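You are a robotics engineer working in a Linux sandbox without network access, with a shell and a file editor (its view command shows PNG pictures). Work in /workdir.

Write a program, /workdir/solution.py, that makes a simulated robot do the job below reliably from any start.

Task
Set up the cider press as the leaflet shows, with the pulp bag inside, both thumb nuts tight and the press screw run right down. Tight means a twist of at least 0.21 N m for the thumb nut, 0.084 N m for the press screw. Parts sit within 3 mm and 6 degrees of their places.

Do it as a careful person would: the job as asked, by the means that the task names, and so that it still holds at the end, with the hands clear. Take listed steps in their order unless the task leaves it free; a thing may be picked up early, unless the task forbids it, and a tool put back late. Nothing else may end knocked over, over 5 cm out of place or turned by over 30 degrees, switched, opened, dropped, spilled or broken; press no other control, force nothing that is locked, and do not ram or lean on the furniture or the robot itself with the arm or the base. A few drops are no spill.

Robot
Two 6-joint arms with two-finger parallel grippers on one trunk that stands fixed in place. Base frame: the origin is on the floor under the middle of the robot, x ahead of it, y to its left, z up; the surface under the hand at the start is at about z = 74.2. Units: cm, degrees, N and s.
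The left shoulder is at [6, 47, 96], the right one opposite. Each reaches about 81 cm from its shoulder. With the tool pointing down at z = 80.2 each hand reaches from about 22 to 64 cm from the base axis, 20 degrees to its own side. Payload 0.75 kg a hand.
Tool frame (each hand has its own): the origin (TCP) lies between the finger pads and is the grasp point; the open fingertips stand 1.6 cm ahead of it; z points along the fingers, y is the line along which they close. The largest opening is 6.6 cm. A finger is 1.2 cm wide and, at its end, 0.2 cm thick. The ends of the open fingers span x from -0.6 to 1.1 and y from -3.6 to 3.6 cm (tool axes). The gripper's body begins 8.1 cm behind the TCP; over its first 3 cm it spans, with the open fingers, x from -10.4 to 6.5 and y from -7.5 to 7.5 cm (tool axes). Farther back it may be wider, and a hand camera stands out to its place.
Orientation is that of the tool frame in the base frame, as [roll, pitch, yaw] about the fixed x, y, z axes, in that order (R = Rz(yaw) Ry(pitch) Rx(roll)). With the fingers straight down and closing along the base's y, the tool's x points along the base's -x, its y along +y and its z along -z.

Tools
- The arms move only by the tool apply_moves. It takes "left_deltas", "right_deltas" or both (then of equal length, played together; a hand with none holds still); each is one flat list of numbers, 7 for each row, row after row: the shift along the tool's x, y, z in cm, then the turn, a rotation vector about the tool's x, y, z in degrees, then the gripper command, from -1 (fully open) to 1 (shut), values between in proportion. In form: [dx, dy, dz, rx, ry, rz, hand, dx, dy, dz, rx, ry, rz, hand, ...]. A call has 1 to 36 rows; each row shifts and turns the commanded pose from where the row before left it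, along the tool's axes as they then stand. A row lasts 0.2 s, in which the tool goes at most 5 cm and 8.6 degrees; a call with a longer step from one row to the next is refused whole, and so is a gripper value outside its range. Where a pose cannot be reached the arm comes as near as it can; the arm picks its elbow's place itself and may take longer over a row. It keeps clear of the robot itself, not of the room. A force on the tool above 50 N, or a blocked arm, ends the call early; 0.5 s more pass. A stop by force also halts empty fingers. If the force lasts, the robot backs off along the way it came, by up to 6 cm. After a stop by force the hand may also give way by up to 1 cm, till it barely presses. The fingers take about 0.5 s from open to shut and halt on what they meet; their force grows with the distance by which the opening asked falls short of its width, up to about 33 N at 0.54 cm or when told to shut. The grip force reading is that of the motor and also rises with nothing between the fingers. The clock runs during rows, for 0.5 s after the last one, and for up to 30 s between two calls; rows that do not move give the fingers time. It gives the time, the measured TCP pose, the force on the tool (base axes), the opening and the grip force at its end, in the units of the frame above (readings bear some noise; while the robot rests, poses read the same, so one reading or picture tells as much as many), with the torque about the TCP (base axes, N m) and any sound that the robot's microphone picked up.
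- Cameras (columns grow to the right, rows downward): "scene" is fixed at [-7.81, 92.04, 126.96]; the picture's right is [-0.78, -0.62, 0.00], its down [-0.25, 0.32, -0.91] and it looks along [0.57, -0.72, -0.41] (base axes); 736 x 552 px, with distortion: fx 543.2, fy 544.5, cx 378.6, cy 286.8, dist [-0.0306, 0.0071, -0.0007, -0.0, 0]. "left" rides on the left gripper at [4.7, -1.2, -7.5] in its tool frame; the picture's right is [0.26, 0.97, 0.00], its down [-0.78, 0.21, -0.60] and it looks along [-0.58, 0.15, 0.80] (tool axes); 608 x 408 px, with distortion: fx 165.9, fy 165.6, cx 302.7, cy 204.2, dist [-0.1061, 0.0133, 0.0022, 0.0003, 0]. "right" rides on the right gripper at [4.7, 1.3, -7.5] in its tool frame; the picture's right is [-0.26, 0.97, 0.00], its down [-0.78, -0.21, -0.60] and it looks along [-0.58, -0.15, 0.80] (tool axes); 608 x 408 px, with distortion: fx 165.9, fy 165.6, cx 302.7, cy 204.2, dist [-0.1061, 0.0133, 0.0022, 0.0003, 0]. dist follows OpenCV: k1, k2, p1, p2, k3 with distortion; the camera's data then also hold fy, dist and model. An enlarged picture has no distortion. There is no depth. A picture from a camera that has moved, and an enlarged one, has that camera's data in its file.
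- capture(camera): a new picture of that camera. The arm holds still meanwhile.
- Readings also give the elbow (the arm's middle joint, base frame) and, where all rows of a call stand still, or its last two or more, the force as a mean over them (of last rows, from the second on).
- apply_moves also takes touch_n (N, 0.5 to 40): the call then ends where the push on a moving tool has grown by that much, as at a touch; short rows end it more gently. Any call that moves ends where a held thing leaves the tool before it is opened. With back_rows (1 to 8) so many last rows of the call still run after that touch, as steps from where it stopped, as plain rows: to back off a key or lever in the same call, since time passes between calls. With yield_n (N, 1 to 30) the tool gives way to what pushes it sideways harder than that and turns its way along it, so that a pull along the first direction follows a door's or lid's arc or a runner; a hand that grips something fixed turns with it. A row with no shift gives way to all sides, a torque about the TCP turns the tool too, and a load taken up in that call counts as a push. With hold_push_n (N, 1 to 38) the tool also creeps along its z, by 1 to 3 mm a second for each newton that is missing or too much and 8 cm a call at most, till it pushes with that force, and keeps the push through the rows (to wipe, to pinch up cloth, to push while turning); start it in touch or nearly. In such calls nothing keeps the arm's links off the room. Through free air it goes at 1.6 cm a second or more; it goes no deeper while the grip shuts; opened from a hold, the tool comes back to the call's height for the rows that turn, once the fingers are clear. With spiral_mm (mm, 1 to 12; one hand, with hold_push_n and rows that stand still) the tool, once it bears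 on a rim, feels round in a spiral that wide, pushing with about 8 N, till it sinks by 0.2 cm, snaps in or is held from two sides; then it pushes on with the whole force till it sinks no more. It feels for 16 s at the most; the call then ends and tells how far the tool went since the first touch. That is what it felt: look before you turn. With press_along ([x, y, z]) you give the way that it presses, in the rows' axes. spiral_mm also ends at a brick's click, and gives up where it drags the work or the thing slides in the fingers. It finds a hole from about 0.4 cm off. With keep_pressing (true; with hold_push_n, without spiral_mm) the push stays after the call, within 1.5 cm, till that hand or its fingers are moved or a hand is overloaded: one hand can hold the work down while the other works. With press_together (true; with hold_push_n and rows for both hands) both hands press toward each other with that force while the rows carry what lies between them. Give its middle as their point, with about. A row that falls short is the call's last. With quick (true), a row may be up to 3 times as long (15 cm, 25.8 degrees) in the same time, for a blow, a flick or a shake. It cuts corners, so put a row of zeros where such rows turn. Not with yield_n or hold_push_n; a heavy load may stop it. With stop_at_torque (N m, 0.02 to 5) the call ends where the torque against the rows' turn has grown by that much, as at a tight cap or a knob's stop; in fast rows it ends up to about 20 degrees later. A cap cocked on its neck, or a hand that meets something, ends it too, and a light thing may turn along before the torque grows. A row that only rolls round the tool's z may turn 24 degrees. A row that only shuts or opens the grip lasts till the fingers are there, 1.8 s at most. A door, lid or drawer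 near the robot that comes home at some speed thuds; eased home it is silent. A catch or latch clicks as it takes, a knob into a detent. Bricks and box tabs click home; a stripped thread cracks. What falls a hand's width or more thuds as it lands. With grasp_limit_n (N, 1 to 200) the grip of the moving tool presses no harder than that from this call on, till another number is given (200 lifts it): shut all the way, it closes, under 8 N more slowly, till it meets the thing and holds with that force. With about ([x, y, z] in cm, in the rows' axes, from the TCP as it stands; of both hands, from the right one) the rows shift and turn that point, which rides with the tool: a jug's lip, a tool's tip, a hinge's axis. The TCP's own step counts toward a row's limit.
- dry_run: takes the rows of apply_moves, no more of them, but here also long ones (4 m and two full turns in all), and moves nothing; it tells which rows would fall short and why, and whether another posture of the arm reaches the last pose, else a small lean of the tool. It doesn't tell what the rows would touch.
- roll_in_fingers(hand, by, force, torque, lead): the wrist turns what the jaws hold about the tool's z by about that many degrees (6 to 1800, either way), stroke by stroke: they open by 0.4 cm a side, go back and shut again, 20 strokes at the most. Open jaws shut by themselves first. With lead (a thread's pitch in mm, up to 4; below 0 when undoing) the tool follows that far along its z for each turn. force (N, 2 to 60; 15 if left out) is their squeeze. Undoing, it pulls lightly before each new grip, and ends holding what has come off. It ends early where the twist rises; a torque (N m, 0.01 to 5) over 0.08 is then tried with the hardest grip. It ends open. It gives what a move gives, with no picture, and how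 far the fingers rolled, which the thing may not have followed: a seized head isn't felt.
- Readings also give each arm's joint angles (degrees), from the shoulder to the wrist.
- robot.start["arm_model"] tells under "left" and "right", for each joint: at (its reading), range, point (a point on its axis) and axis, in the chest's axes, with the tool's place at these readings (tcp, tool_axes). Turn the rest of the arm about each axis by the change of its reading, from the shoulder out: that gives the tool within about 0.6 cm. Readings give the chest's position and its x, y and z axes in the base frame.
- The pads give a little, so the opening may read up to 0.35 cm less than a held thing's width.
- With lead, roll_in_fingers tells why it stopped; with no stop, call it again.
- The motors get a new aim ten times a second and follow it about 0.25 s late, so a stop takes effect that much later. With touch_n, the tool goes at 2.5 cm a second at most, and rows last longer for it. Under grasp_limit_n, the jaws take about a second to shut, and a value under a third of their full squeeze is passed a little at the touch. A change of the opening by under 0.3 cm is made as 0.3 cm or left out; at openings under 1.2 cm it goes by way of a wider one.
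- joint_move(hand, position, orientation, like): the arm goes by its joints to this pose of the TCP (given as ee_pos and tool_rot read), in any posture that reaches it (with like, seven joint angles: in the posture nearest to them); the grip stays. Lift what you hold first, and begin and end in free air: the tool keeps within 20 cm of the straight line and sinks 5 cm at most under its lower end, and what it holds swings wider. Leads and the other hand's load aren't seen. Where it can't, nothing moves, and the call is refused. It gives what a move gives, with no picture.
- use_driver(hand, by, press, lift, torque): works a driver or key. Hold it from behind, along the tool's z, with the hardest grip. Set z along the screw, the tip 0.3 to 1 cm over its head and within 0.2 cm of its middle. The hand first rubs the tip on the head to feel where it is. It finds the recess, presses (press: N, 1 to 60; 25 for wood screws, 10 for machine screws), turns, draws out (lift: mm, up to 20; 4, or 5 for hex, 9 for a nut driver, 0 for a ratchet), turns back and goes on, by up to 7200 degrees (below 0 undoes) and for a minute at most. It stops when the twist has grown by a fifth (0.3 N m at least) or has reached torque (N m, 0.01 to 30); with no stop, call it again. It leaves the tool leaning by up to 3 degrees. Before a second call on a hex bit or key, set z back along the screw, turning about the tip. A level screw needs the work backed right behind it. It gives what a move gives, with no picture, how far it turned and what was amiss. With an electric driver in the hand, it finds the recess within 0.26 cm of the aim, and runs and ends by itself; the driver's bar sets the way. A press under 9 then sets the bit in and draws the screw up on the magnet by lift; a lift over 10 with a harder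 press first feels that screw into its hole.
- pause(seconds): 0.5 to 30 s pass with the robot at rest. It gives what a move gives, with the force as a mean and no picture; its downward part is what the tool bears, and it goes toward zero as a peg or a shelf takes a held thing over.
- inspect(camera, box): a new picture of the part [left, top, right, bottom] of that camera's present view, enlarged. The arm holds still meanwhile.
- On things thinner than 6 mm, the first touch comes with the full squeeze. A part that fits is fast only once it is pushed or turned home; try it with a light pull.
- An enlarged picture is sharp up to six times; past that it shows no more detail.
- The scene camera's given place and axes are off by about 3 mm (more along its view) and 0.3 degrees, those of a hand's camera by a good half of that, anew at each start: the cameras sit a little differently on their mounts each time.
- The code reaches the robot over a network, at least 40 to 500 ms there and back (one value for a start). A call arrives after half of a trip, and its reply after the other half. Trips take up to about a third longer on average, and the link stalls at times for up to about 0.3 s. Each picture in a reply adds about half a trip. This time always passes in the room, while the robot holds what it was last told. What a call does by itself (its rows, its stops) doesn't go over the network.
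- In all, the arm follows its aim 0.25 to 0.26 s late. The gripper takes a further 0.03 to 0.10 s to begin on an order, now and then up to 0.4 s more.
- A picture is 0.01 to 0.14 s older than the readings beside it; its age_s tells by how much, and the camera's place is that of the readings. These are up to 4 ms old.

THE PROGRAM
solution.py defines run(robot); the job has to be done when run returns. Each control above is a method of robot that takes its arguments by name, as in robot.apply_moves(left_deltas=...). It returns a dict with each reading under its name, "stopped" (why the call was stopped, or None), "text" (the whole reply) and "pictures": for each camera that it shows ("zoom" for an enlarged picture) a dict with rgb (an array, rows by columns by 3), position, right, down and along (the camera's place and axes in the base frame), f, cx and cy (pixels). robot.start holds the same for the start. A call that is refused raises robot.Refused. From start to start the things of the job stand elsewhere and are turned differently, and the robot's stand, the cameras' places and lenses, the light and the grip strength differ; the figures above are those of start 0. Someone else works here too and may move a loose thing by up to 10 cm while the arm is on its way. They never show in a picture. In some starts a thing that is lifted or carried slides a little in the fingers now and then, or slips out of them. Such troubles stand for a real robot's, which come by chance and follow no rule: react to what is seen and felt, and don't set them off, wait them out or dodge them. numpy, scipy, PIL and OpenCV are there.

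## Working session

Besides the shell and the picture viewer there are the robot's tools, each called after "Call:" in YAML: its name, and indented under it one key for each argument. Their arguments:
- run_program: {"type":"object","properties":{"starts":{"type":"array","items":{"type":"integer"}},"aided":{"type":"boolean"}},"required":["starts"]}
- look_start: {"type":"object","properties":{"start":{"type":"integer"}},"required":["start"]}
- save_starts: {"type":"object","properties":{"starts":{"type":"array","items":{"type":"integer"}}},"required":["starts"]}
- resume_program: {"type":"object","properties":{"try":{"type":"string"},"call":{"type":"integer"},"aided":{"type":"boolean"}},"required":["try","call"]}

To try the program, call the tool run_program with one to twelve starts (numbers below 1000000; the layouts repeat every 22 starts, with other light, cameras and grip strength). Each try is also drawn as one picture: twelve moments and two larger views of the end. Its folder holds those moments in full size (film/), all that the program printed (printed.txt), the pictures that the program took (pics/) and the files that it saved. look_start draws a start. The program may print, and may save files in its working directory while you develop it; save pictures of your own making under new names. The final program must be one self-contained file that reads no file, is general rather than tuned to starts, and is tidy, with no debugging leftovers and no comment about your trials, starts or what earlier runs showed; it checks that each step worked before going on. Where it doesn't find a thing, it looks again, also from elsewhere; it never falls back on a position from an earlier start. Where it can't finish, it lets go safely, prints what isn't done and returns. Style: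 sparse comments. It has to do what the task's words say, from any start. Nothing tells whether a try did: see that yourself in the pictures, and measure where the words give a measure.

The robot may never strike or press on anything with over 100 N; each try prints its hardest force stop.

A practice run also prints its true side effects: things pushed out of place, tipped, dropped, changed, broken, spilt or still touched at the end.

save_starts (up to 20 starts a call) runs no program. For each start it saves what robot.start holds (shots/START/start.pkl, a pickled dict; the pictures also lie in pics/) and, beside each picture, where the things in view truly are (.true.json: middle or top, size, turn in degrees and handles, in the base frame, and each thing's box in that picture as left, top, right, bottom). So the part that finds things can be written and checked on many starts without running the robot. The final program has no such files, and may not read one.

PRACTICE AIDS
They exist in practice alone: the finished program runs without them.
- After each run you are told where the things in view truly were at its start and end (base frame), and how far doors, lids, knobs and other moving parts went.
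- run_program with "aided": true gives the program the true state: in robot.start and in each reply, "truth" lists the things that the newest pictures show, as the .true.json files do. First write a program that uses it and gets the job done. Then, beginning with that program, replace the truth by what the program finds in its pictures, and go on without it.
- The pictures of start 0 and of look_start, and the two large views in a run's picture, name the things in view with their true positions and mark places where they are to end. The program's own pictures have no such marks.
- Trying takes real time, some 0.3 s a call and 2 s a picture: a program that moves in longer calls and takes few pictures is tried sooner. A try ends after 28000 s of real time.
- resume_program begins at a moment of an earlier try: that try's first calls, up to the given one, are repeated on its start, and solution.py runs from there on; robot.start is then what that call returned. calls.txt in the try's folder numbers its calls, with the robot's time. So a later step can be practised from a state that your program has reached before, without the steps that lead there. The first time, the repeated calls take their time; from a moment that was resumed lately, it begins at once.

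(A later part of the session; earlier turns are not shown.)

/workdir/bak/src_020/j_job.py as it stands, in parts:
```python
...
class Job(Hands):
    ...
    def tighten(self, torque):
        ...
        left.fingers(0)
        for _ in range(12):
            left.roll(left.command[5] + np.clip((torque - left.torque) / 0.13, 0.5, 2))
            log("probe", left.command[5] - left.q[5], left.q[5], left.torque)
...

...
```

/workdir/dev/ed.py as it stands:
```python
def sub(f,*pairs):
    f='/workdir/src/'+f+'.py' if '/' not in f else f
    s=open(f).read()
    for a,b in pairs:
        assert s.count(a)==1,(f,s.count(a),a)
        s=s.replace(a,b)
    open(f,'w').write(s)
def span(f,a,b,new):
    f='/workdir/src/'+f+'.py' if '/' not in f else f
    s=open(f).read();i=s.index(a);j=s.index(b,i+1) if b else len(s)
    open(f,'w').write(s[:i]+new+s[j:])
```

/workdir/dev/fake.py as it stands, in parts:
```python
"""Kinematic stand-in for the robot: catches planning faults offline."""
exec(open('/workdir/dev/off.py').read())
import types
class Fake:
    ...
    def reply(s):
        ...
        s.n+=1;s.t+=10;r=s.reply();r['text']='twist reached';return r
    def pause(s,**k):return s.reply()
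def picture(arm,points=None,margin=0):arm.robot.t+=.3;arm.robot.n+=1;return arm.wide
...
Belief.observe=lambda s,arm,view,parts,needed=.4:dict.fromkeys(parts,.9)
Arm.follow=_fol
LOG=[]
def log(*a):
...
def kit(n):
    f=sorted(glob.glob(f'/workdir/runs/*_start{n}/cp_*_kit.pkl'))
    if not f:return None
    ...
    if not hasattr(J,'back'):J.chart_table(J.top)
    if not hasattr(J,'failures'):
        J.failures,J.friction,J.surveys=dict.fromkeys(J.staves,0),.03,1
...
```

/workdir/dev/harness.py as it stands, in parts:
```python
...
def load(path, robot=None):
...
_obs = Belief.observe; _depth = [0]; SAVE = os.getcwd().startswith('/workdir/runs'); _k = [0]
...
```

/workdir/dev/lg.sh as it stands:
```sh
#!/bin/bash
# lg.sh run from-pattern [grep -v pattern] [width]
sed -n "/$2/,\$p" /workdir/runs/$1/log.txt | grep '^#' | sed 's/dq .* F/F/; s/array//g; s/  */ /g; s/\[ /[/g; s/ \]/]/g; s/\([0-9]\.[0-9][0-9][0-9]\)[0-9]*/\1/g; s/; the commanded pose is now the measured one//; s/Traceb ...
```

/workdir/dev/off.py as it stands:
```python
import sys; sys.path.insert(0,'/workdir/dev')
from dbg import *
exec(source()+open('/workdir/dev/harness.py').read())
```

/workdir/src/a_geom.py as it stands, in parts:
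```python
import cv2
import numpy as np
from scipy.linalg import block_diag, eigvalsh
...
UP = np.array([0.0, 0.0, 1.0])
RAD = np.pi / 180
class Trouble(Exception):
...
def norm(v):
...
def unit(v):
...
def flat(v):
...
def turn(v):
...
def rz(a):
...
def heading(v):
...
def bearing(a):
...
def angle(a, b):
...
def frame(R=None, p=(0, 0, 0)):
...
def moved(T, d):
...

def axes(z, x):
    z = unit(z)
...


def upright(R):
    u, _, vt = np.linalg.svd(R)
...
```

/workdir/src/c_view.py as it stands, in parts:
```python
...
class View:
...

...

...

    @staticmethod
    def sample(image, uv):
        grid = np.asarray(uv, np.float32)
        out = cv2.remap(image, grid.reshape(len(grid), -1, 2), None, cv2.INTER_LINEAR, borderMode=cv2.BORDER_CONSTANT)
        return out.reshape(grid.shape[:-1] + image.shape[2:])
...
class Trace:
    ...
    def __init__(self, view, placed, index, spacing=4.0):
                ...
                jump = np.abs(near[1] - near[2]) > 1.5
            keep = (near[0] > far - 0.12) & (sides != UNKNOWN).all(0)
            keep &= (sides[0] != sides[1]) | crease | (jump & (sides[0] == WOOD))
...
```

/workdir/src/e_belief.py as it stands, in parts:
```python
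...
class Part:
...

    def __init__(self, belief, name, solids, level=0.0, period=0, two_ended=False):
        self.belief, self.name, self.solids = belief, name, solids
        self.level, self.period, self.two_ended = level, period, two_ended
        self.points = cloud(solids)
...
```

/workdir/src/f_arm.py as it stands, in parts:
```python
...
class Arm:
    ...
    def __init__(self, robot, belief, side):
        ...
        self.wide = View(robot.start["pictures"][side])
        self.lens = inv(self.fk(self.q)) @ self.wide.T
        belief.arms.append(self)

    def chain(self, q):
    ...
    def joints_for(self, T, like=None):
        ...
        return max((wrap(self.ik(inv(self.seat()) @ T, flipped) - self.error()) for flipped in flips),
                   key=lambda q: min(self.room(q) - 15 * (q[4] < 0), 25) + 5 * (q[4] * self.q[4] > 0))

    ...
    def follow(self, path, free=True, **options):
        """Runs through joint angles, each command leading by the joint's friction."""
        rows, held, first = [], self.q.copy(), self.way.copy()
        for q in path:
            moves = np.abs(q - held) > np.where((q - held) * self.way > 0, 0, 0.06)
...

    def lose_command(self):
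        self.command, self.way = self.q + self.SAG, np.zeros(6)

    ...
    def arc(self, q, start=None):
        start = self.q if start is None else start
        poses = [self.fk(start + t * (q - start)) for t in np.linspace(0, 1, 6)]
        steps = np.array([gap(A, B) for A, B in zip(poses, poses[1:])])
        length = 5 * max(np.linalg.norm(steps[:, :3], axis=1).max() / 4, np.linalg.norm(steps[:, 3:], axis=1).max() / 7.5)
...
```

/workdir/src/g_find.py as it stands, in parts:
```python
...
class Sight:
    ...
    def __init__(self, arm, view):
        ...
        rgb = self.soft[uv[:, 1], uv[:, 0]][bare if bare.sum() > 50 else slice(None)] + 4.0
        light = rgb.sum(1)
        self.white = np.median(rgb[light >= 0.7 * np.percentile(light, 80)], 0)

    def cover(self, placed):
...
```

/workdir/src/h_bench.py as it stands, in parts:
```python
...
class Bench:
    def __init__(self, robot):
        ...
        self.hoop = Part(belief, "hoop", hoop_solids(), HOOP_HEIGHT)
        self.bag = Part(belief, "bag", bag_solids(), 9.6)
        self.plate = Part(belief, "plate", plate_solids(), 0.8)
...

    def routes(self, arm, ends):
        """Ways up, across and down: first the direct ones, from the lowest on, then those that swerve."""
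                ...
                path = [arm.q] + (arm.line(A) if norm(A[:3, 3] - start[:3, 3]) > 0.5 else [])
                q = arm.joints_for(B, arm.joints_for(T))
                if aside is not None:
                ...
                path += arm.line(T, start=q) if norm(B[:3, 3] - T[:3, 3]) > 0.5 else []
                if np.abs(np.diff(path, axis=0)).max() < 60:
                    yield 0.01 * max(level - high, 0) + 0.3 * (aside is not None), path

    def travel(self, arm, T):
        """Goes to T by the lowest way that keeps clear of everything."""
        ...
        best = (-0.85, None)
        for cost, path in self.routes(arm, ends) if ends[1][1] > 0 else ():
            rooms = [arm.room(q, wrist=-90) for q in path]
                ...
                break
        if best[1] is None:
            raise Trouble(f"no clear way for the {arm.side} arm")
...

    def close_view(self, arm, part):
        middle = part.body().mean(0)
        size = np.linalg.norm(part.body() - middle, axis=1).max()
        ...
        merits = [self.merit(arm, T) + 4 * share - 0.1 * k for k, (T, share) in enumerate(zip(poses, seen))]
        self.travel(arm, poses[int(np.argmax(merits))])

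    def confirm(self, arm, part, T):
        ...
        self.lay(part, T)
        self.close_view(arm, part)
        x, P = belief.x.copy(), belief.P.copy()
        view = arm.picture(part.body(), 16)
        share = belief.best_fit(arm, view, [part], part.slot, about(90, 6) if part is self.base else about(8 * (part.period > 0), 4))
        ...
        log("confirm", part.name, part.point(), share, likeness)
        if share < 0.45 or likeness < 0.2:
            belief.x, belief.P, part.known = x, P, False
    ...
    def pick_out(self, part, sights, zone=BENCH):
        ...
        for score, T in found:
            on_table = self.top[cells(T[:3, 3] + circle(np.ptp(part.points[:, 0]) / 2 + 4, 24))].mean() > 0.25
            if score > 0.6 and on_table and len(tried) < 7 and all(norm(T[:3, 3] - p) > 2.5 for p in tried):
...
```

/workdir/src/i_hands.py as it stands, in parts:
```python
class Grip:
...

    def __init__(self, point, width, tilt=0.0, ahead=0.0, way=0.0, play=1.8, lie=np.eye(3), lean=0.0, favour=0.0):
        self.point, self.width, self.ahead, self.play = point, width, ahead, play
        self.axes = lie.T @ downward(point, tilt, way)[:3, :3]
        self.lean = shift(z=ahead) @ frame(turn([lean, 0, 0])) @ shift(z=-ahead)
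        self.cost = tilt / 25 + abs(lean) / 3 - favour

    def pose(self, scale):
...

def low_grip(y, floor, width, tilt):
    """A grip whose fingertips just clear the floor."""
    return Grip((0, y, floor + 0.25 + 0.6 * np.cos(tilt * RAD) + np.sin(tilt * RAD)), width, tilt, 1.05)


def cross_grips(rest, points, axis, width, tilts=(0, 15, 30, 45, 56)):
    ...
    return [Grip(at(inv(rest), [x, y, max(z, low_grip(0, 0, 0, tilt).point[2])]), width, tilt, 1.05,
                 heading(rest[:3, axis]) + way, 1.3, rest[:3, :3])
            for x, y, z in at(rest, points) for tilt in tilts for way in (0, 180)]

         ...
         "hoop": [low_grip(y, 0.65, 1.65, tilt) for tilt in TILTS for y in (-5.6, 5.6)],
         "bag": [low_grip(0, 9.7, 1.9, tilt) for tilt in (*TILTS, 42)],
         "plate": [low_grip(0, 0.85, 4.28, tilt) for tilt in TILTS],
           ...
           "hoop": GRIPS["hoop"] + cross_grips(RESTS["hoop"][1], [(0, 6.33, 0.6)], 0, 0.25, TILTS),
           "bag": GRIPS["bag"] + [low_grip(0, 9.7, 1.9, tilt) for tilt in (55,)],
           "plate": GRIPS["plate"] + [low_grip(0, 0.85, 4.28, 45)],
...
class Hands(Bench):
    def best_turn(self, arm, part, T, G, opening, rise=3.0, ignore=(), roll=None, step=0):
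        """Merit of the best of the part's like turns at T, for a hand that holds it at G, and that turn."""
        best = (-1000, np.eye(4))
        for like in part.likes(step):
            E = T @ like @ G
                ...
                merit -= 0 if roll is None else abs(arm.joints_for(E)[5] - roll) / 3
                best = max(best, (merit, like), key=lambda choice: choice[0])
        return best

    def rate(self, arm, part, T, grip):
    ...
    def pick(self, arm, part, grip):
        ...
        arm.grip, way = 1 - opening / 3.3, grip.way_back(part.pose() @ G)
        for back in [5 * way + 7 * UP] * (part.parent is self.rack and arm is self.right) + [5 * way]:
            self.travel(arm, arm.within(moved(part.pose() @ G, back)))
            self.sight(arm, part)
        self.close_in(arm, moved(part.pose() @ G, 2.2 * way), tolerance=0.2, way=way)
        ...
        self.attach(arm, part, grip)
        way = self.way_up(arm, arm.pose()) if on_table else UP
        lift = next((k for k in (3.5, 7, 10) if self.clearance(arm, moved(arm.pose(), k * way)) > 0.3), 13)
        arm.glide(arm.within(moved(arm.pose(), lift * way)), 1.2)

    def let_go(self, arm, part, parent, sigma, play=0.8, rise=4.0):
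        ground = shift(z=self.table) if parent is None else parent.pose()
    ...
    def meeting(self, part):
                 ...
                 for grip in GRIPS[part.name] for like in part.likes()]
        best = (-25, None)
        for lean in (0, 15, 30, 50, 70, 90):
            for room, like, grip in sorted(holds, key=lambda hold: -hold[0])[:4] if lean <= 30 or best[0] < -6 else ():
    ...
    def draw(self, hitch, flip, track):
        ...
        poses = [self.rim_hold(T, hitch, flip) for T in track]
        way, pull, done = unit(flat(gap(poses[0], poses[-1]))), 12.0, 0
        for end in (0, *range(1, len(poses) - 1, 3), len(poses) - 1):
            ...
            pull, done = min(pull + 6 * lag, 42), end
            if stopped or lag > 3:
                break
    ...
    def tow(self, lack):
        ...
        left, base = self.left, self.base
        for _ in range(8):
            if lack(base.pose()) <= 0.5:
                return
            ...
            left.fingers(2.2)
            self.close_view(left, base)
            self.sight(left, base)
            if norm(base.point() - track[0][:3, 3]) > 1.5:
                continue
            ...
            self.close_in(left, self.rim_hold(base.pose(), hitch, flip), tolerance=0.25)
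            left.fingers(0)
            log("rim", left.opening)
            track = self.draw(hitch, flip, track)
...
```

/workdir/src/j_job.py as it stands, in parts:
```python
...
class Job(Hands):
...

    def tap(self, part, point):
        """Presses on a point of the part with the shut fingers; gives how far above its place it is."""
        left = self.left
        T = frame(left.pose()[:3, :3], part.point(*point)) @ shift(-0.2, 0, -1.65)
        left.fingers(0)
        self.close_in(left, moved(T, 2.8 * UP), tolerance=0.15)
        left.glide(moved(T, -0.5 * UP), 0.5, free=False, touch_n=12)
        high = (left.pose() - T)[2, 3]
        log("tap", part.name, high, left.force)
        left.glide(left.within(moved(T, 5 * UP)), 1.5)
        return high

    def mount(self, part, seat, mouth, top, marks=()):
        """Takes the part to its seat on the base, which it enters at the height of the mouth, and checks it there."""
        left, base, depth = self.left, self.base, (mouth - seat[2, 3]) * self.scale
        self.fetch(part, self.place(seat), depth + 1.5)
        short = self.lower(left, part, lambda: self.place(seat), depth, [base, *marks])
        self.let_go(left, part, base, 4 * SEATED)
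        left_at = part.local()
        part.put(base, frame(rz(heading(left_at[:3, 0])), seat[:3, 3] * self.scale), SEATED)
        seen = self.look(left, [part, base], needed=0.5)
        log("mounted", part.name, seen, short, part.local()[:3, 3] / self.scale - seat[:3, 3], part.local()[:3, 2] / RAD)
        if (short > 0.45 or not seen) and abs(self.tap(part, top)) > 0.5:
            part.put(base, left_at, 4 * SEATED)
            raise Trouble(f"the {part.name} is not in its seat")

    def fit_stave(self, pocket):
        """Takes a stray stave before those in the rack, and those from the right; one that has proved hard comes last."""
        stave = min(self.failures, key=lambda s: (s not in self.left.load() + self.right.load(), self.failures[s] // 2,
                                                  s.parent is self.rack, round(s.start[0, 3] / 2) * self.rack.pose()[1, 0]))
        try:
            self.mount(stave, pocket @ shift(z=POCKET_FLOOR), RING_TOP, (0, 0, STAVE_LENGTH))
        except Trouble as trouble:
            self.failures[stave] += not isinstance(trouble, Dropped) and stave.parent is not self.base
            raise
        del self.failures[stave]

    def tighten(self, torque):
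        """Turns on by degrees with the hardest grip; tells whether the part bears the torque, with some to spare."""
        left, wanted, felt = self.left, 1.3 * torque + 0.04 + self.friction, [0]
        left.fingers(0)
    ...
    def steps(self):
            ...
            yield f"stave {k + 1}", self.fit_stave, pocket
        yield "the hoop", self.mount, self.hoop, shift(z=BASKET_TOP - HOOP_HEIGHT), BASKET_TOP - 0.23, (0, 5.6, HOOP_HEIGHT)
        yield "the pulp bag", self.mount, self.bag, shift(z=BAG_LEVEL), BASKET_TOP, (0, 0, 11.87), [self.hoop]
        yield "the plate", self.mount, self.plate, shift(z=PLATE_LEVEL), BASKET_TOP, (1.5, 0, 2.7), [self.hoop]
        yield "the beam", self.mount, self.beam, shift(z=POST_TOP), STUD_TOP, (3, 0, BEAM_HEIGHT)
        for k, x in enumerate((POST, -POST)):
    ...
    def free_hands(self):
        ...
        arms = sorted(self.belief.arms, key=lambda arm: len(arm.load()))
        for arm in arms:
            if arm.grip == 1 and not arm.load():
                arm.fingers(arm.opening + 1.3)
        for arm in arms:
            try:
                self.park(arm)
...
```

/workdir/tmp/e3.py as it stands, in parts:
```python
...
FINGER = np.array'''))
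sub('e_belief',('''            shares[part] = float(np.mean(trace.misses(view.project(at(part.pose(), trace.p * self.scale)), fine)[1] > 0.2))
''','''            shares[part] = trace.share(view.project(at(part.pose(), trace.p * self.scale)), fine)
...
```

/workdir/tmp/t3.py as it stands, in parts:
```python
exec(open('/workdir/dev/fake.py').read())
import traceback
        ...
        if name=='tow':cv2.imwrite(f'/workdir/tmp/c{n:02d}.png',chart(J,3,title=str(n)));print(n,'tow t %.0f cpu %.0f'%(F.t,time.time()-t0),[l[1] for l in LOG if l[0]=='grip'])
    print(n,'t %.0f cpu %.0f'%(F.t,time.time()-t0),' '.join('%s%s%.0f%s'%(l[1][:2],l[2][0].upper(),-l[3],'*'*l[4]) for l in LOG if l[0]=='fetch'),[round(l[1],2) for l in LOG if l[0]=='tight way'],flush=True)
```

```bash
cd /workdir && for n in 0 1 3 4 5 6 9 11; do echo -n "$n: "; sed '/STAGE tow/q' runs/021_start$n/log.txt | grep -E "confirm|candidate|MISHAP" | tr -d '[]' | awk '{ if ($3=="candidate") printf "%s:%.1f", substr($4,1,3), $5; else if ($3=="confirm") printf "(%.0f,%.0f %.2f %.2f) ", $5,$6,$8,$9; else printf " ! "}'; echo; done; dev/lg.sh 021_start4 '#95 ' 'close_in\| mv ' 170 | head -8; python3 dev/mont.py 3 500 $(grep -B1 "confirm rack" runs/021_start1/log.txt | grep " ob " | awk '{printf "runs/021_start1/ob/%04d_%03d.jpg ", substr($1,2), $4}')  $(grep -B1 "confirm nut" runs/021_start4/log.txt | grep " ob " | awk '{printf "runs/021_start4/ob/%04d_%03d.jpg ", substr($1,2), $4}') runs/021_start4/ob/0101*.jpg
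```

```text
0: bea:1.7(41,35 0.96 0.81) pla:1.6(50,34 0.90 0.91) hoo:0.8(59,53 0.91 0.56) bag:1.1(61,32 0.39 0.17) bag:1.0(78,67 0.39 0.07) bag:1.0(66,31 0.83 0.63) nut:1.6(37,6 0.93 0.94) nut:1.6(42,11 0.96 0.91) rac:1.2(41,-13 0.90 0.53) scr:1.4(61,-27 0.75 0.63) hol:1.2(62,-17 0.99 0.64) 
1: bea:1.6(33,32 0.96 0.74) pla:1.6(46,33 0.89 0.92) hoo:1.4(53,56 0.98 0.54) bag:1.1(58,27 0.75 0.63) nut:1.7(32,2 0.95 0.76) nut:1.6(32,15 0.95 0.94) rac:0.9(35,-23 0.86 0.13) rac:0.7(20,45 0.39 0.03) rac:0.7(20,34 0.39 0.20) rac:0.7(20,55 0.39 0.09) rac:0.6(20,66 0.39 0.09) rac:0.6 ! scr:1.1(54,-19 0.81 0.27) hol:0.7(37,-12 0.39 0.12) hol:0.7(37,-9 0.39 0.05) hol:0.6(60,-19 0.84 0.26) 
3: bea:1.6(33,24 0.92 0.69) pla:1.8(44,19 0.91 0.96) hoo:1.1(50,35 0.99 0.91) bag:1.3(58,18 0.85 0.68) nut:1.7(28,-13 0.90 0.99) nut:1.6(36,4 0.94 0.98) rac:1.3(33,-37 0.92 0.62) scr:1.4(61,-30 0.77 0.61) hol:1.0(68,-26 0.90 0.56) 
4: bea:1.6(34,30 0.98 0.77) pla:1.8(45,19 0.89 0.93) hoo:1.4(47,34 0.98 0.64) bag:1.1(60,17 0.78 0.53) nut:1.7(31,4 0.96 0.98) nut:1.7(32,-18 0.96 0.92) rac:1.4(31,-38 0.92 0.42) scr:1.3(46,-21 0.79 0.61) hol:1.1(51,-30 0.61 0.61)  !  ! 
5: bea:1.6(27,37 0.98 0.77) pla:1.8(39,24 0.94 0.94) hoo:1.3(44,45 0.97 0.70) bag:1.0(69,53 0.39 0.08) bag:1.0(66,53 0.39 0.04) bag:1.0(53,25 0.88 0.55) nut:1.5(27,10 0.97 0.62) nut:1.3(24,-6 0.91 0.85) rac:1.2(32,-33 0.90 0.57) scr:1.2(38,-21 0.67 0.63) hol:0.9(46,-24 0.39 0.22) hol:0.8(49,-19 0.39 0.06) hol:0.8(50,-26 0.55 0.53) 
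6: bea:1.5(28,32 0.98 0.76) pla:1.8(38,38 0.99 0.95) hoo:1.6(54,41 0.98 0.87) bag:1.0(55,27 0.80 0.53) nut:1.6(34,14 0.91 0.97) nut:1.6(35,1 0.97 0.93) rac:1.1(37,-33 0.87 0.64) scr:1.0(63,-24 0.61 0.50) hol:0.9(55,-22 0.39 0.28) 
9: bea:1.7(29,31 0.99 0.76) pla:1.8(42,25 0.97 0.90) hoo:1.3(55,41 0.99 0.49) bag:1.1(62,52 0.39 0.02) bag:1.1(28,-22 0.39 0.01) bag:1.1(22,-41 0.39 0.08) bag:1.1(55,22 0.85 0.58) nut:1.7(32,-7 0.93 0.97) nut:1.7(43,15 0.95 0.90) rac:1.1(38,-37 0.93 0.39) scr:1.3(64,-15 0.77 0.63) hol:0.9(50,-24 0.39 0.03) hol:0.8(54,-30 0.70 0.43)  ! 
11: bea:1.7(36,47 0.98 0.73) pla:1.8(32,16 0.92 0.83) hoo:1.2(53,42 0.97 0.45) bag:1.2(57,25 0.81 0.72) nut:1.7(29,-0 0.98 0.98) nut:1.7(36,-11 0.94 1.00) rac:1.3(37,-30 0.95 0.62) scr:1.4(60,-35 0.77 0.54) hol:1.1(56,-23 0.65 0.50) 
#95 t165 lower nut 0 0.112 0 [-0.15 -0.12 0. -0.04 0.36 -0.35] [-5.9 0.2 13.4]
#95 t165 seated nut 0.112 [-0.15 -0.12 0. -0.04 0.36 -0.35] [-5.9 0.2 13.4]
#98 t168 ob 59 l f802 nut 0.96 [0.14 0.1 0.16 -0.17 0.22 0.] TE[0.39 -0.7 0.08] tilt 0/0
#101 t179 ob 60 l f717 nut 0.10 [0. 0. 0. 0. 0. 0.]
#101 t179 MISHAP Trouble('the nut is not where it was') make_room:1922>shift_part:1752>pick:1570>sight:1559 
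#110 t198 guesses [np.float64(0.87), np.float64(0.86), np.float64(0.86), np.float64(0.86), np.float64(0.85), np.float64(0.72), np.float64(0.72)]
#110 t198 trial nut [31.55 -17.92 75.46] [0. 0. 1.] [[0.09, 0.25, 0.23, 0.14, 0.09], [0.0, 0.0, 0.0, 0.0, 0.0]]
#110 t198 
```

View /workdir/tmp/a.png

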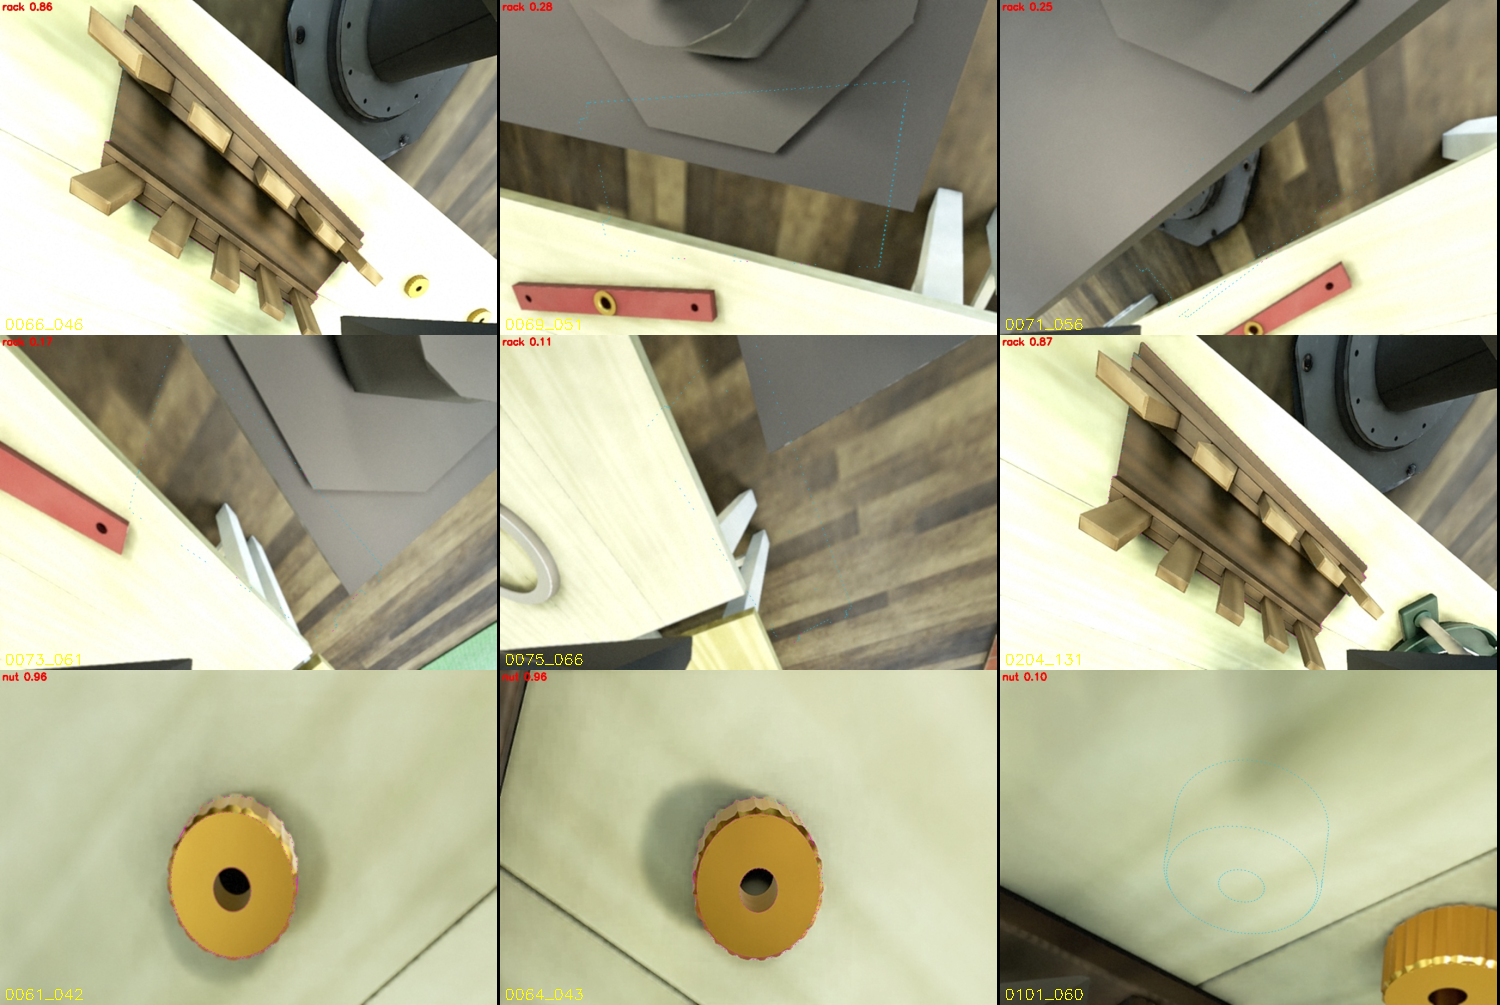

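```bash
cd /workdir && for p in stave hoop bag plate beam; do echo -n "$p: "; grep -h -B1 "mounted $p" runs/021_start*/log.txt | grep " ob " | sed 's/.* f[0-9]* [a-z]* \([0-9.]*\) .*base \([0-9.]*\).*/\1/' | sort | head -12 | tr '\n' ' '; echo; done; dev/lg.sh 021_start11 '#455 ' 'close_in\| mv ' 400 | head -7 | sed 's/ base.*//' | cut -c1-170; dev/lg.sh 021_start0 '#804 ' 'close_in\| mv ' 400 | head -5 | sed 's/ base.*//' | cut -c1-170;  python3 dev/mont.py 3 500 $(ls runs/021_start11/ob/046[4-5]*.jpg | tail -1) $(ls runs/021_start0/ob/080[6-9]*.jpg | tail -1) $(ls runs/021_start0/ob/088[0-5]*.jpg | tail -1)
```

```text
stave: 0.25 0.31 0.35 0.39 0.74 0.84 0.85 0.85 0.86 0.86 0.86 0.86 
hoop: 0.28 0.30 0.39 0.56 0.70 0.80 
bag: 0.45 0.46 0.48 0.59 0.63 
plate: 0.59 0.60 0.67 0.75 0.82 
beam: 0.96 0.98 0.98 0.98 0.99 
#460 t793 lower stave 0 1.437 2.253 [0.07 0.27 -0. -0.16 0.09 0.29] [-6.3 0. 30.3]
#462 t796 seated stave -0.445 [0.24 0.25 -0. -0.07 -0.11 0.13] [-7.5 -0.8 29.4]
#463 t797 ! apply_moves heard: thud
#465 t799 ob 125 l f436 stave 0.74 [-0.02 0.01 0. -0.24 0.01 0.01] TE[-3.18 0.96 -0.26] tilt 180/0
#465 t799 mounted stave True -0.445 [-0.01 -0.01 -0.] [-0.22 0.11 57.3]
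#465 t799 STAGE s4 True cpu 53
#465 t799 fetch stave right -1.328 False
#805 t1331 seated stave 0.431 [-0.4 0.14 0. 0.38 0.95 0.63] [0. -1.5 13.3]
#808 t1335 ob 236 l f541 stave 0.39 [0.02 0.01 0.01 -0. -0.04 0.01] TE[-0.32 -0.34 -0.27] tilt 169/0
#808 t1335 mounted stave False 0.431 [0. 0. -0.] [0. 0. 57.3]
#812 t1342 tap stave 0.054 [2.9 -2.6 8.6]
#813 t1344 STAGE s6 True cpu 82
```

View /workdir/tmp/a.png

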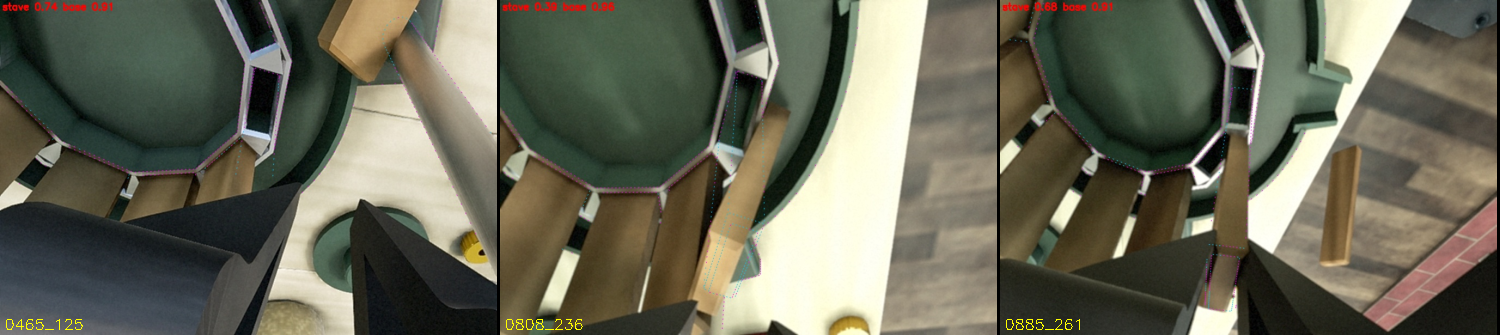

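```bash
cd /workdir && export OMP_NUM_THREADS=1 OPENBLAS_NUM_THREADS=1; cp -r src bak/src_021; cat > tmp/e6.py <<'EOF'
import sys; sys.path.insert(0,'/workdir/dev')
from ed import *
sub('c_view',("keep = (near[0] > far - 0.12) & (sides != UNKNOWN).all(0)","keep = (near[0] > far - 0.12) & ((sides != UNKNOWN) | (near[1:] > far + 2.5)).all(0)"))
sub('f_arm',("""        self.lens = inv(self.fk(self.q)) @ self.wide.T
""","""        self.lens = inv(self.fk(self.q)) @ self.wide.T
        self.senses = np.sign((np.delete(model["axis"], 2, 0) * self.chain(self.q)[2]).sum(1))
"""),
("""        rows, held, first = [], self.q.copy(), self.way.copy()
""","""        for k in range(1, len(path)):
            if path[k][4] * path[0][4] < 0:
                return self.follow(path[:k]) or self.flip(path[k]) or self.follow(path[k:])
        rows, held, first = [], self.q.copy(), self.way.copy()
"""),
("""    def lose_command(self):
""","""    def flip(self, q):
        \"\"\"Bends the wrist the other way; rows cannot lead it through its straight position.\"\"\"
        T, self.command = self.fk(q + self.SAG), q + self.SAG
        return self.call("joint_move", hand=self.side, position=T[:3, 3].tolist(), like=np.insert(q * self.senses, 2, 0).tolist(),
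                         orientation=Rotation.from_matrix(T[:3, :3]).as_euler("xyz", degrees=True).tolist())["stopped"]

    def lose_command(self):
"""),
("""    @staticmethod
    def eased(length):
        \"\"\"Shares of a way that takes this many rows at full speed, with a soft start and end.\"\"\"
""","""    def eased(self, length):
        \"\"\"Shares of a way that takes this many rows at full speed, with a soft start and end.\"\"\"
        length *= 1 + 1.5 * any(part.heavy for part in self.load())
"""),
("""        poses = [self.fk(start + t * (q - start)) for t in np.linspace(0, 1, 6)]
""","""        if start[4] * q[4] < 0:
            a, b = (start + np.clip((abs(start[4]) + side) / abs(q[4] - start[4]), 0, 1) * (q - start) for side in (-9, 9))
            return self.arc(a, start) + [b] + self.arc(q, b)
        poses = [self.fk(start + t * (q - start)) for t in np.linspace(0, 1, 6)]
"""),
("min(self.room(q) - 15 * (q[4] < 0), 25) + 5 * (q[4] * self.q[4] > 0))","min(self.room(q) - 10 * (q[4] < 0), 20) + 6 * (q[4] * self.q[4] > 0))"))
sub('e_belief',("period=0, two_ended=False):","period=0, two_ended=False, heavy=False):"),("self.level, self.period, self.two_ended = level, period, two_ended","self.level, self.period, self.two_ended, self.heavy = level, period, two_ended, heavy"))
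sub('g_find',("""        light = rgb.sum(1)
        self.white = np.median(rgb[light >= 0.7 * np.percentile(light, 80)], 0)
""","""        rgb = rgb[rgb.sum(1) >= 0.7 * np.percentile(rgb.sum(1), 80)]
        burnt, self.white = rgb.max(1) > 254, np.median(rgb, 0)
        if 20 < (~burnt).sum() < burnt.sum():
            self.white = unit(np.median(rgb[~burnt], 0)) * norm(self.white) * (0.85 + 0.3 * burnt.mean())
"""))
sub('h_bench',('bag_solids(), 9.6)','bag_solids(), 9.6, heavy=True)'),
("def routes(self, arm, ends):","def routes(self, arm, ends, like):"),("q = arm.joints_for(B, arm.joints_for(T))","q = arm.joints_for(B, like)"),
("def travel(self, arm, T):","def travel(self, arm, T, like=None):"),("self.routes(arm, ends) if","self.routes(arm, ends, arm.joints_for(T, like)) if"),
("""                if np.abs(np.diff(path, axis=0)).max() < 60:
""","""                if all(np.abs(a - b).max() < 30 or a[4] * b[4] < 0 for a, b in zip(path, path[1:])):
"""),
("""    def close_view(self, arm, part):
""","""    def viewpoint(self, arm, part):
"""),
("        self.travel(arm, poses[int(np.argmax(merits))])\n","        return poses[int(np.argmax(merits))]\n"),
("""        self.close_view(arm, part)
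        x, P = belief.x.copy(), belief.P.copy()
""","""        viewpoint, part.known = self.viewpoint(arm, part), False
        if self.merit(arm, viewpoint) < -8:
            return False
        self.travel(arm, viewpoint)
        x, P, part.known = belief.x.copy(), belief.P.copy(), True
"""),
("if share < 0.45 or likeness < 0.2:","if share < 0.45 or share + 2 * min(likeness, 0.25) < 1:"),
("24))].mean() > 0.25","24))].mean() > 0.4"))
sub('i_hands',("lean=0.0, favour=0.0):","lean=0.0, skew=0.0,\n                 favour=0.0):"),
("""        self.lean = shift(z=ahead) @ frame(turn([lean, 0, 0])) @ shift(z=-ahead)
        self.cost = tilt / 25 + abs(lean) / 3 - favour
""","""        self.lean = shift(z=ahead) @ frame(turn([lean, 0, 0] + skew * downward(point, tilt)[2, :3])) @ shift(z=-ahead)
        self.cost = tilt / 25 + abs(lean) / 3 + abs(skew) / 10 - favour
"""),
("def low_grip(y, floor, width, tilt):","def low_grip(y, floor, width, tilt, favour=0.0):"),("width, tilt, 1.05)\n","width, tilt, 1.05, favour=favour)\n"),
("""heading(rest[:3, axis]) + way, 1.3, rest[:3, :3])
            for x, y, z in at(rest, points) for tilt in tilts for way in (0, 180)]""","""heading(rest[:3, axis]) + way, 1.3 + abs(skew) / 12, rest[:3, :3], skew=skew)
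            for x, y, z in at(rest, points) for tilt in tilts for way in (0, 180) for skew in about(28 * (tilt > 40), 28)]"""),
('[low_grip(0, 9.7, 1.9, tilt) for tilt in (*TILTS, 42)]','[low_grip(0, 9.7, 1.9, tilt, tilt / 7) for tilt in (*TILTS, 42, 52)]'),
('GRIPS["bag"] + [low_grip(0, 9.7, 1.9, tilt) for tilt in (55,)]','GRIPS["bag"]'),
("""        best = (-1000, np.eye(4))
""","""        best = (-1000, -1000, np.eye(4))
"""),
("""                best = max(best, (merit, like), key=lambda choice: choice[0])
        return best
""","""                strain = 0.3 * part.heavy * norm(flat(at(E, [0, 0, -arm.links[2]]) - arm.shoulder))
                best = max(best, (merit - strain, merit, like), key=lambda choice: choice[0])
        return best[1:]
"""),
("""        for back in [5 * way + 7 * UP] * (part.parent is self.rack and arm is self.right) + [5 * way]:
            self.travel(arm, arm.within(moved(part.pose() @ G, back)))
""","""        posture = arm.joints_for(part.pose() @ G)
        for back in [5 * way + 7 * UP] * (part.parent is self.rack and arm is self.right) + [5 * way]:
            self.travel(arm, arm.within(moved(part.pose() @ G, back)), posture)
"""),
("""        way = self.way_up(arm, arm.pose()) if on_table else UP
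""","""        if part.heavy and on_table:
            self.draw_in(arm)
        way = self.way_up(arm, arm.pose()) if on_table else UP
"""),
("""    def let_go(self""","""    def draw_in(self, arm):
        \"\"\"Slides a heavy load toward the shoulder, which cannot raise it at full stretch.\"\"\"
        T, home = moved(arm.pose(), 0.8 * UP), flat(arm.shoulder - arm.pose()[:3, 3])
        steps = [k * bearing(heading(home) + a) for a in about(60, 15) for k in (3, 6, 9, 12)]
        free = [d for d in steps if arm.spare(moved(T, d)) > 3 and self.clearance(arm, T, sweep=np.linspace(0, d, 6)[1:]) > 1]
        if free and norm(home) > 52:
            arm.glide(moved(T, min(free, key=lambda d: max(norm(home - d), 50) + 0.05 * norm(d))), 2.0)

    def let_go(self"""),
("""            self.close_view(left, base)
            self.sight(left, base)
""","""            self.travel(left, self.viewpoint(left, base))
            self.sight(left, base)
"""),("            self.close_view(left, base)\n","            self.travel(left, self.viewpoint(left, base))\n"),
("for _ in range(8):\n            if lack","for _ in range(12):\n            if lack"),
("""            left.fingers(0)
            log("rim\"""","""            left.fingers(0, 16)
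            log("rim\""""))
span('i_hands','        best = (-25, None)\n','        if best[1] is None:','''        edge, choices, best = cv2.distanceTransform(self.top, cv2.DIST_L2, 5), [], (-30, None)
        for room, like, grip in sorted(holds, key=lambda hold: -hold[0])[:4]:
            H, G = inv(part.local() @ like), grip.pose(self.scale)
            for lean, x, y, way in product((0, 15, 30, 50, 70, 90), (25, 30, 35), (-3, 3), (75, 100)):
                R = rz(way) @ turn([0, lean, 0]) @ rz(-heading(H[:3, 2]))
                T = frame(R, [x, y, self.table + 30] - R @ G[:3, 3])
                spare = min(room, left.spare(T @ G @ shift(z=-6)) - 4, right.spare(T @ H @ shift(z=-7)))
                swing = angle(part.pose()[:3, :3] @ like[:3, 2], T[:3, 2])
                choices.append((10 * spare - swing / 30 + 0.2 * min(edge[cells(T[:3, 3])] - 12, 0), T, like, grip, H, G))
        for merit, T, like, grip, H, G in sorted(choices, key=lambda choice: -choice[0]):
            if merit > best[0]:
                merit += self.merit(right, T @ H, [left]) + self.merit(left, T @ G, [right, part])
                best = max(best, (merit, (T, like, grip)), key=lambda choice: choice[0])
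''')
span('i_hands','        way, pull, done = unit(','            if stopped or lag > 3:','''        way, pull, press, done = unit(flat(gap(poses[0], poses[-1]))), 15.0, 6.0, 0
        for end in (*range(1, len(poses) - 1, 3), len(poses) - 1):
            force = pull * way - (press + 0.5 * pull * np.tan(angle(poses[end][:3, 2], -UP) * RAD)) * UP
            stopped = left.follow([left.pulling(E, force) for E in poses[done:end + 1]], free=False, grasp_limit_n=10 + 0.6 * pull)
            lag, rise = gap(left.pose(), poses[end])[:3] @ np.c_[way, -UP]
            log("towed", end, pull, lag, left.force, left.opening, gap(left.pose(), poses[end])[2:])
            pull, press, done = float(np.clip(pull + 8 * lag, 0, 40)), np.clip(press + 10 * (rise + 0.05), 2, 20), end
''')
sub('a_geom',("import cv2\n","from itertools import product\n\nimport cv2\n"))
span('a_geom','def axes(','def upright','')
span('j_job','    def tap(self','    def fit_stave','''    def tap(self, part, point):
        """Presses on a point of the part with the shut fingers."""
        left = self.left
        left.fingers(0)
        poses = [frame(left.aimed(point, tilt, 0, roll), point) @ shift(-0.2, 0, -1.65) for tilt in (0, 15) for roll in about(90, 30)]
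        T = max(poses, key=lambda T: self.merit(left, moved(T, 2 * UP)))
        self.travel(left, moved(T, 2.5 * UP))
        self.close_in(left, moved(T, 0.8 * UP), tolerance=0.15)
        left.glide(moved(T, -2 * UP), 0.5, free=False, touch_n=12)
        log("tap", part.name, (left.pose() - T)[2, 3], left.force)
        left.glide(left.within(moved(T, 4 * UP)), 1.5)
        left.fingers(4)

    def misfit(self, part, seat):
        """How far the part is from its seat, in the base's axes, and by how many degrees it is askew."""
        T = inv(self.base.pose()) @ part.pose()
        d = min((gap(self.base.sized(seat), T @ like) for like in part.likes(2 * (not part.period))), key=lambda d: norm(d[3:]))
        return d[:3], norm(d[3:])

    def check_seat(self, part, seat, tops):
        """Looks whether the part is in its seat, and presses it home on the highest of its tops if it stands proud."""
        left, base, left_at = self.left, self.base, part.pose()
        for attempt in range(4):
            part.put(base, frame(rz(heading(part.local()[:3, 0])), seat[:3, 3] * self.scale), 1.5 * SEATED)
            if attempt:
                self.travel(left, self.viewpoint(left, part))
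            seated, view = part.local(), left.picture(part.body(), 30)
            share = self.belief.observe(left, view, [part, base])[part]
            likeness = Sight(left, view).likeness(left, [part])
            log("check_seat", part.name, attempt, share, likeness, *self.misfit(part, seat))
            if share < (0.55 if part is self.bag else 0.7) or likeness < 0.1:
                if not attempt:
                    continue
                part.known = False
                self.find_again(part, [left_at])
            d, askew = self.misfit(part, seat)
            if norm(flat(d)) < 0.6 and abs(d[2]) < 0.45 and askew < 4:
                return part.put(base, seated, SEATED)
            if norm(flat(d)) > 0.8 or askew > 7 or attempt == 3:
                break
            left_at = part.pose()
            self.tap(part, max((part.point(*top) for top in tops), key=lambda p: p[2]))
            part.put(base, seated, SEATED)
        raise Trouble(f"the {part.name} is not in its seat")

    def mount(self, part, seat, mouth, tops, marks=()):
        """Takes the part to its seat on the base, which it enters at the height of the mouth, and checks it there."""
        depth = (mouth - seat[2, 3]) * self.scale
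        self.fetch(part, self.place(seat), depth + 1.5)
        self.lower(self.left, part, lambda: self.place(seat), depth, [self.base, *marks])
        self.let_go(self.left, part, self.base, 4 * SEATED)
        self.check_seat(part, seat, tops)

''')
sub('j_job',("RING_TOP, (0, 0, STAVE_LENGTH))","RING_TOP, [(0, 0, 0), (0, 0, STAVE_LENGTH)])"),("(0, 5.6, HOOP_HEIGHT)","circle(5.6, 12, HOOP_HEIGHT)"),
("(0, 0, 11.87),","[(0, 0, 11.87)],"),("(1.5, 0, 2.7),","circle(1.5, 6, 2.7),"),("(3, 0, BEAM_HEIGHT)","circle(8, 2, BEAM_HEIGHT)"),
("""        for arm in arms:
            try:
                self.park(arm)
""","""        for arm in arms:
            try:
                if self.bag not in arm.load():
                    self.park(arm)
"""))
sub('/workdir/dev/fake.py',("    def pause(","""    def joint_move(s,hand,position,orientation,like):
        a=getattr(s.J,hand);s.n+=1;s.t+=2;s.flips=getattr(s,'flips',0)+1
        s.cmd[hand]=frame(Rotation.from_euler('xyz',orientation,degrees=True).as_matrix(),position);s.q[hand]=a.ik(s.cmd[hand],like[5]<0)-a.SAG;return s.reply()
    def pause("""),("    if not hasattr(J,'failures'):","""    for p in J.belief.parts:p.heavy=p.name=='bag'
    for a in J.belief.arms:a.senses=np.ones(6)
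    if not hasattr(J,'failures'):"""),("Arm.follow=_fol","Arm.follow=_fol\nSight.__init__=lambda *a:None;Sight.likeness=lambda *a:.6"),
("f=sorted(glob.glob(f'/workdir/runs/*_start{n}/cp_*_kit.pkl'))","f=[x for x in sorted(glob.glob(f'/workdir/runs/*_start{n}/cp_*_kit.pkl')) if '021_start1/' not in x]"))
sub('/workdir/tmp/t3.py',("print(n,'t %.0f cpu %.0f'%(F.t,time.time()-t0),' '","print(n,'t %.0f cpu %.0f flips %d'%(F.t,time.time()-t0,getattr(F,'flips',0)),' '"))
EOF
python3 tmp/e6.py; cat > tmp/v2.py <<'EOF'
exec(open('/workdir/dev/off.py').read())
class R: start=pickle.load(open('shots/1/start.pkl','rb'))
J=Job(R)
for a in J.belief.arms:print(a.senses,a.q*a.senses,R.start[a.side+'_joint angles'],a.limits.tolist())
for f in ['021_start1/ob/0066_046','021_start1/ob/0204_131']:
    s,arm,view,parts,a,k=load('runs/'+f+'.pkl');_obs(s,arm,view,parts);S=Sight(arm,view);print(S.white,S.likeness(arm,parts),S.likeness(arm,[p for p in s.parts if p.name=='stave']))
EOF
python3 tmp/v2.py; (timeout 500 python3 tmp/t3.py 0 1 2 3 4 5 > tmp/o1.txt 2>&1 &  timeout 500 python3 tmp/t3.py 6 7 8 9 10 11 > tmp/o2.txt 2>&1; wait); cat tmp/o1.txt tmp/o2.txt | grep -v "^s[0-9] lower\| tow t" | sed 's/np.float64//g; s/  */ /g; s/st[RL][0-3] //g' | cut -c1-330
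```

```text
[-1.  1.  1. -1.  1. -1.] [50.71  9.35 83.42 -0.06 88.09 50.41] [50.7, 9.4, 0.0, 83.4, 0.0, 88.1, 50.4] [[-175.0, 175.0], [-104.0, 70.0], [2.0, 178.0], [-175.0, 175.0], [-105.0, 126.0], [-175.0, 175.0]]
[1. 1. 1. 1. 1. 1.] [43.3  17.51 80.36 -0.03 83.12 43.1 ] [43.3, 17.6, 0.0, 80.2, 0.0, 83.2, 43.0] [[-175.0, 175.0], [-104.0, 70.0], [2.0, 178.0], [-175.0, 175.0], [-105.0, 126.0], [-175.0, 175.0]]
[306.39 317.09 227.45] 0.6466554403305054 0.38825881481170654
[290.2  300.33 219.23] 0.6300283670425415 0.3948020339012146
0 t 1141 cpu 27 flips 0 hoL1 baL1 plL0 beL2 nuL1 nuL2 scR5 [(-0.31)]
1 t 1143 cpu 23 flips 4 hoL1 baL0 plL0 beL2 nuL1 nuL2 scR1 []
2 t 1138 cpu 25 flips 4 hoL2 baL0 plL0 beL1 nuL2 nuL1 scR5 []
3 t 1258 cpu 29 flips 2 hoL1 baL0 plL1 beL1 nuL2 nuL1 scR3 []
s0 pick best -0.4; start [ 26. -35. 109.] stave 19.2/7.9 room 32 [ 30. -25. 109. 2. 94. 30.]; end [ 28. -54. 90.] stave 3.0/3.0 room 19 [ -46. 18. 121. 36. 94. -156.]; mid [ 39. -54. 90.] stave 1.7/1.7 room 19 minroom -3
s0 hand_over best -0.4; start [ 28. -50. 85.] rack 2.1/2.1 room 22 [ -41. 24. 129. -139. -83. 18.]; end [35. 3. 98.] base 2.5/2.5 room 37 [ 45. 26. 89. -104. -49. 80.]; mid [ 28. -50. 85.] rack 2.1/2.1 room 22 minroom 2
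s1 pick best -0.5; start [ 36. -13. 101.] base 8.3/8.3 room 40 [ 26. 8. 109. -108. -65. 71.]; end [ 36. -54. 90.] stave 2.4/2.4 room 27 [ -37. 25. 108. 44. 95. -148.]; mid [ 38. -51. 91.] stave 1.3/1.3 room 30 minroom 8
4 t 1231 cpu 27 flips 4 hoL1 baL1 plL0 beL2 nuL1 nuL1 scR2 [(-0.44), (-0.39), (-0.52)]
5 t 1183 cpu 27 flips 2 hoL1 baL0 plL0 beL2 nuL2 nuL1 scR2 []
6 t 1170 cpu 26 flips 4 hoL1 baL0 plL1 beL2 nuL2 nuL1 scR1 [(-0.32)]
7 t 1180 cpu 24 flips 2 hoL1 baL0 plL1 beL1 nuL1 nuL2 scR1 []
8 t 1168 cpu 25 flips 2 hoL1 baL0 plL0 beL2 nuL1 nuL1 scR2 []
9 t 1220 cpu 26 flips 2 hoL1 baL0 plL0 beL2 nuL2 nuL1 scR137* scR2 []
10 t 1223 cpu 29 flips 4 hoL1 baL1 plL0 beL1 nuL1 nuL2 scR2 [(-0.4)]
11 t 1193 cpu 26 flips 4 hoL1 baL0 plL0 beL2 nuL1 nuL1 scR3 []
```

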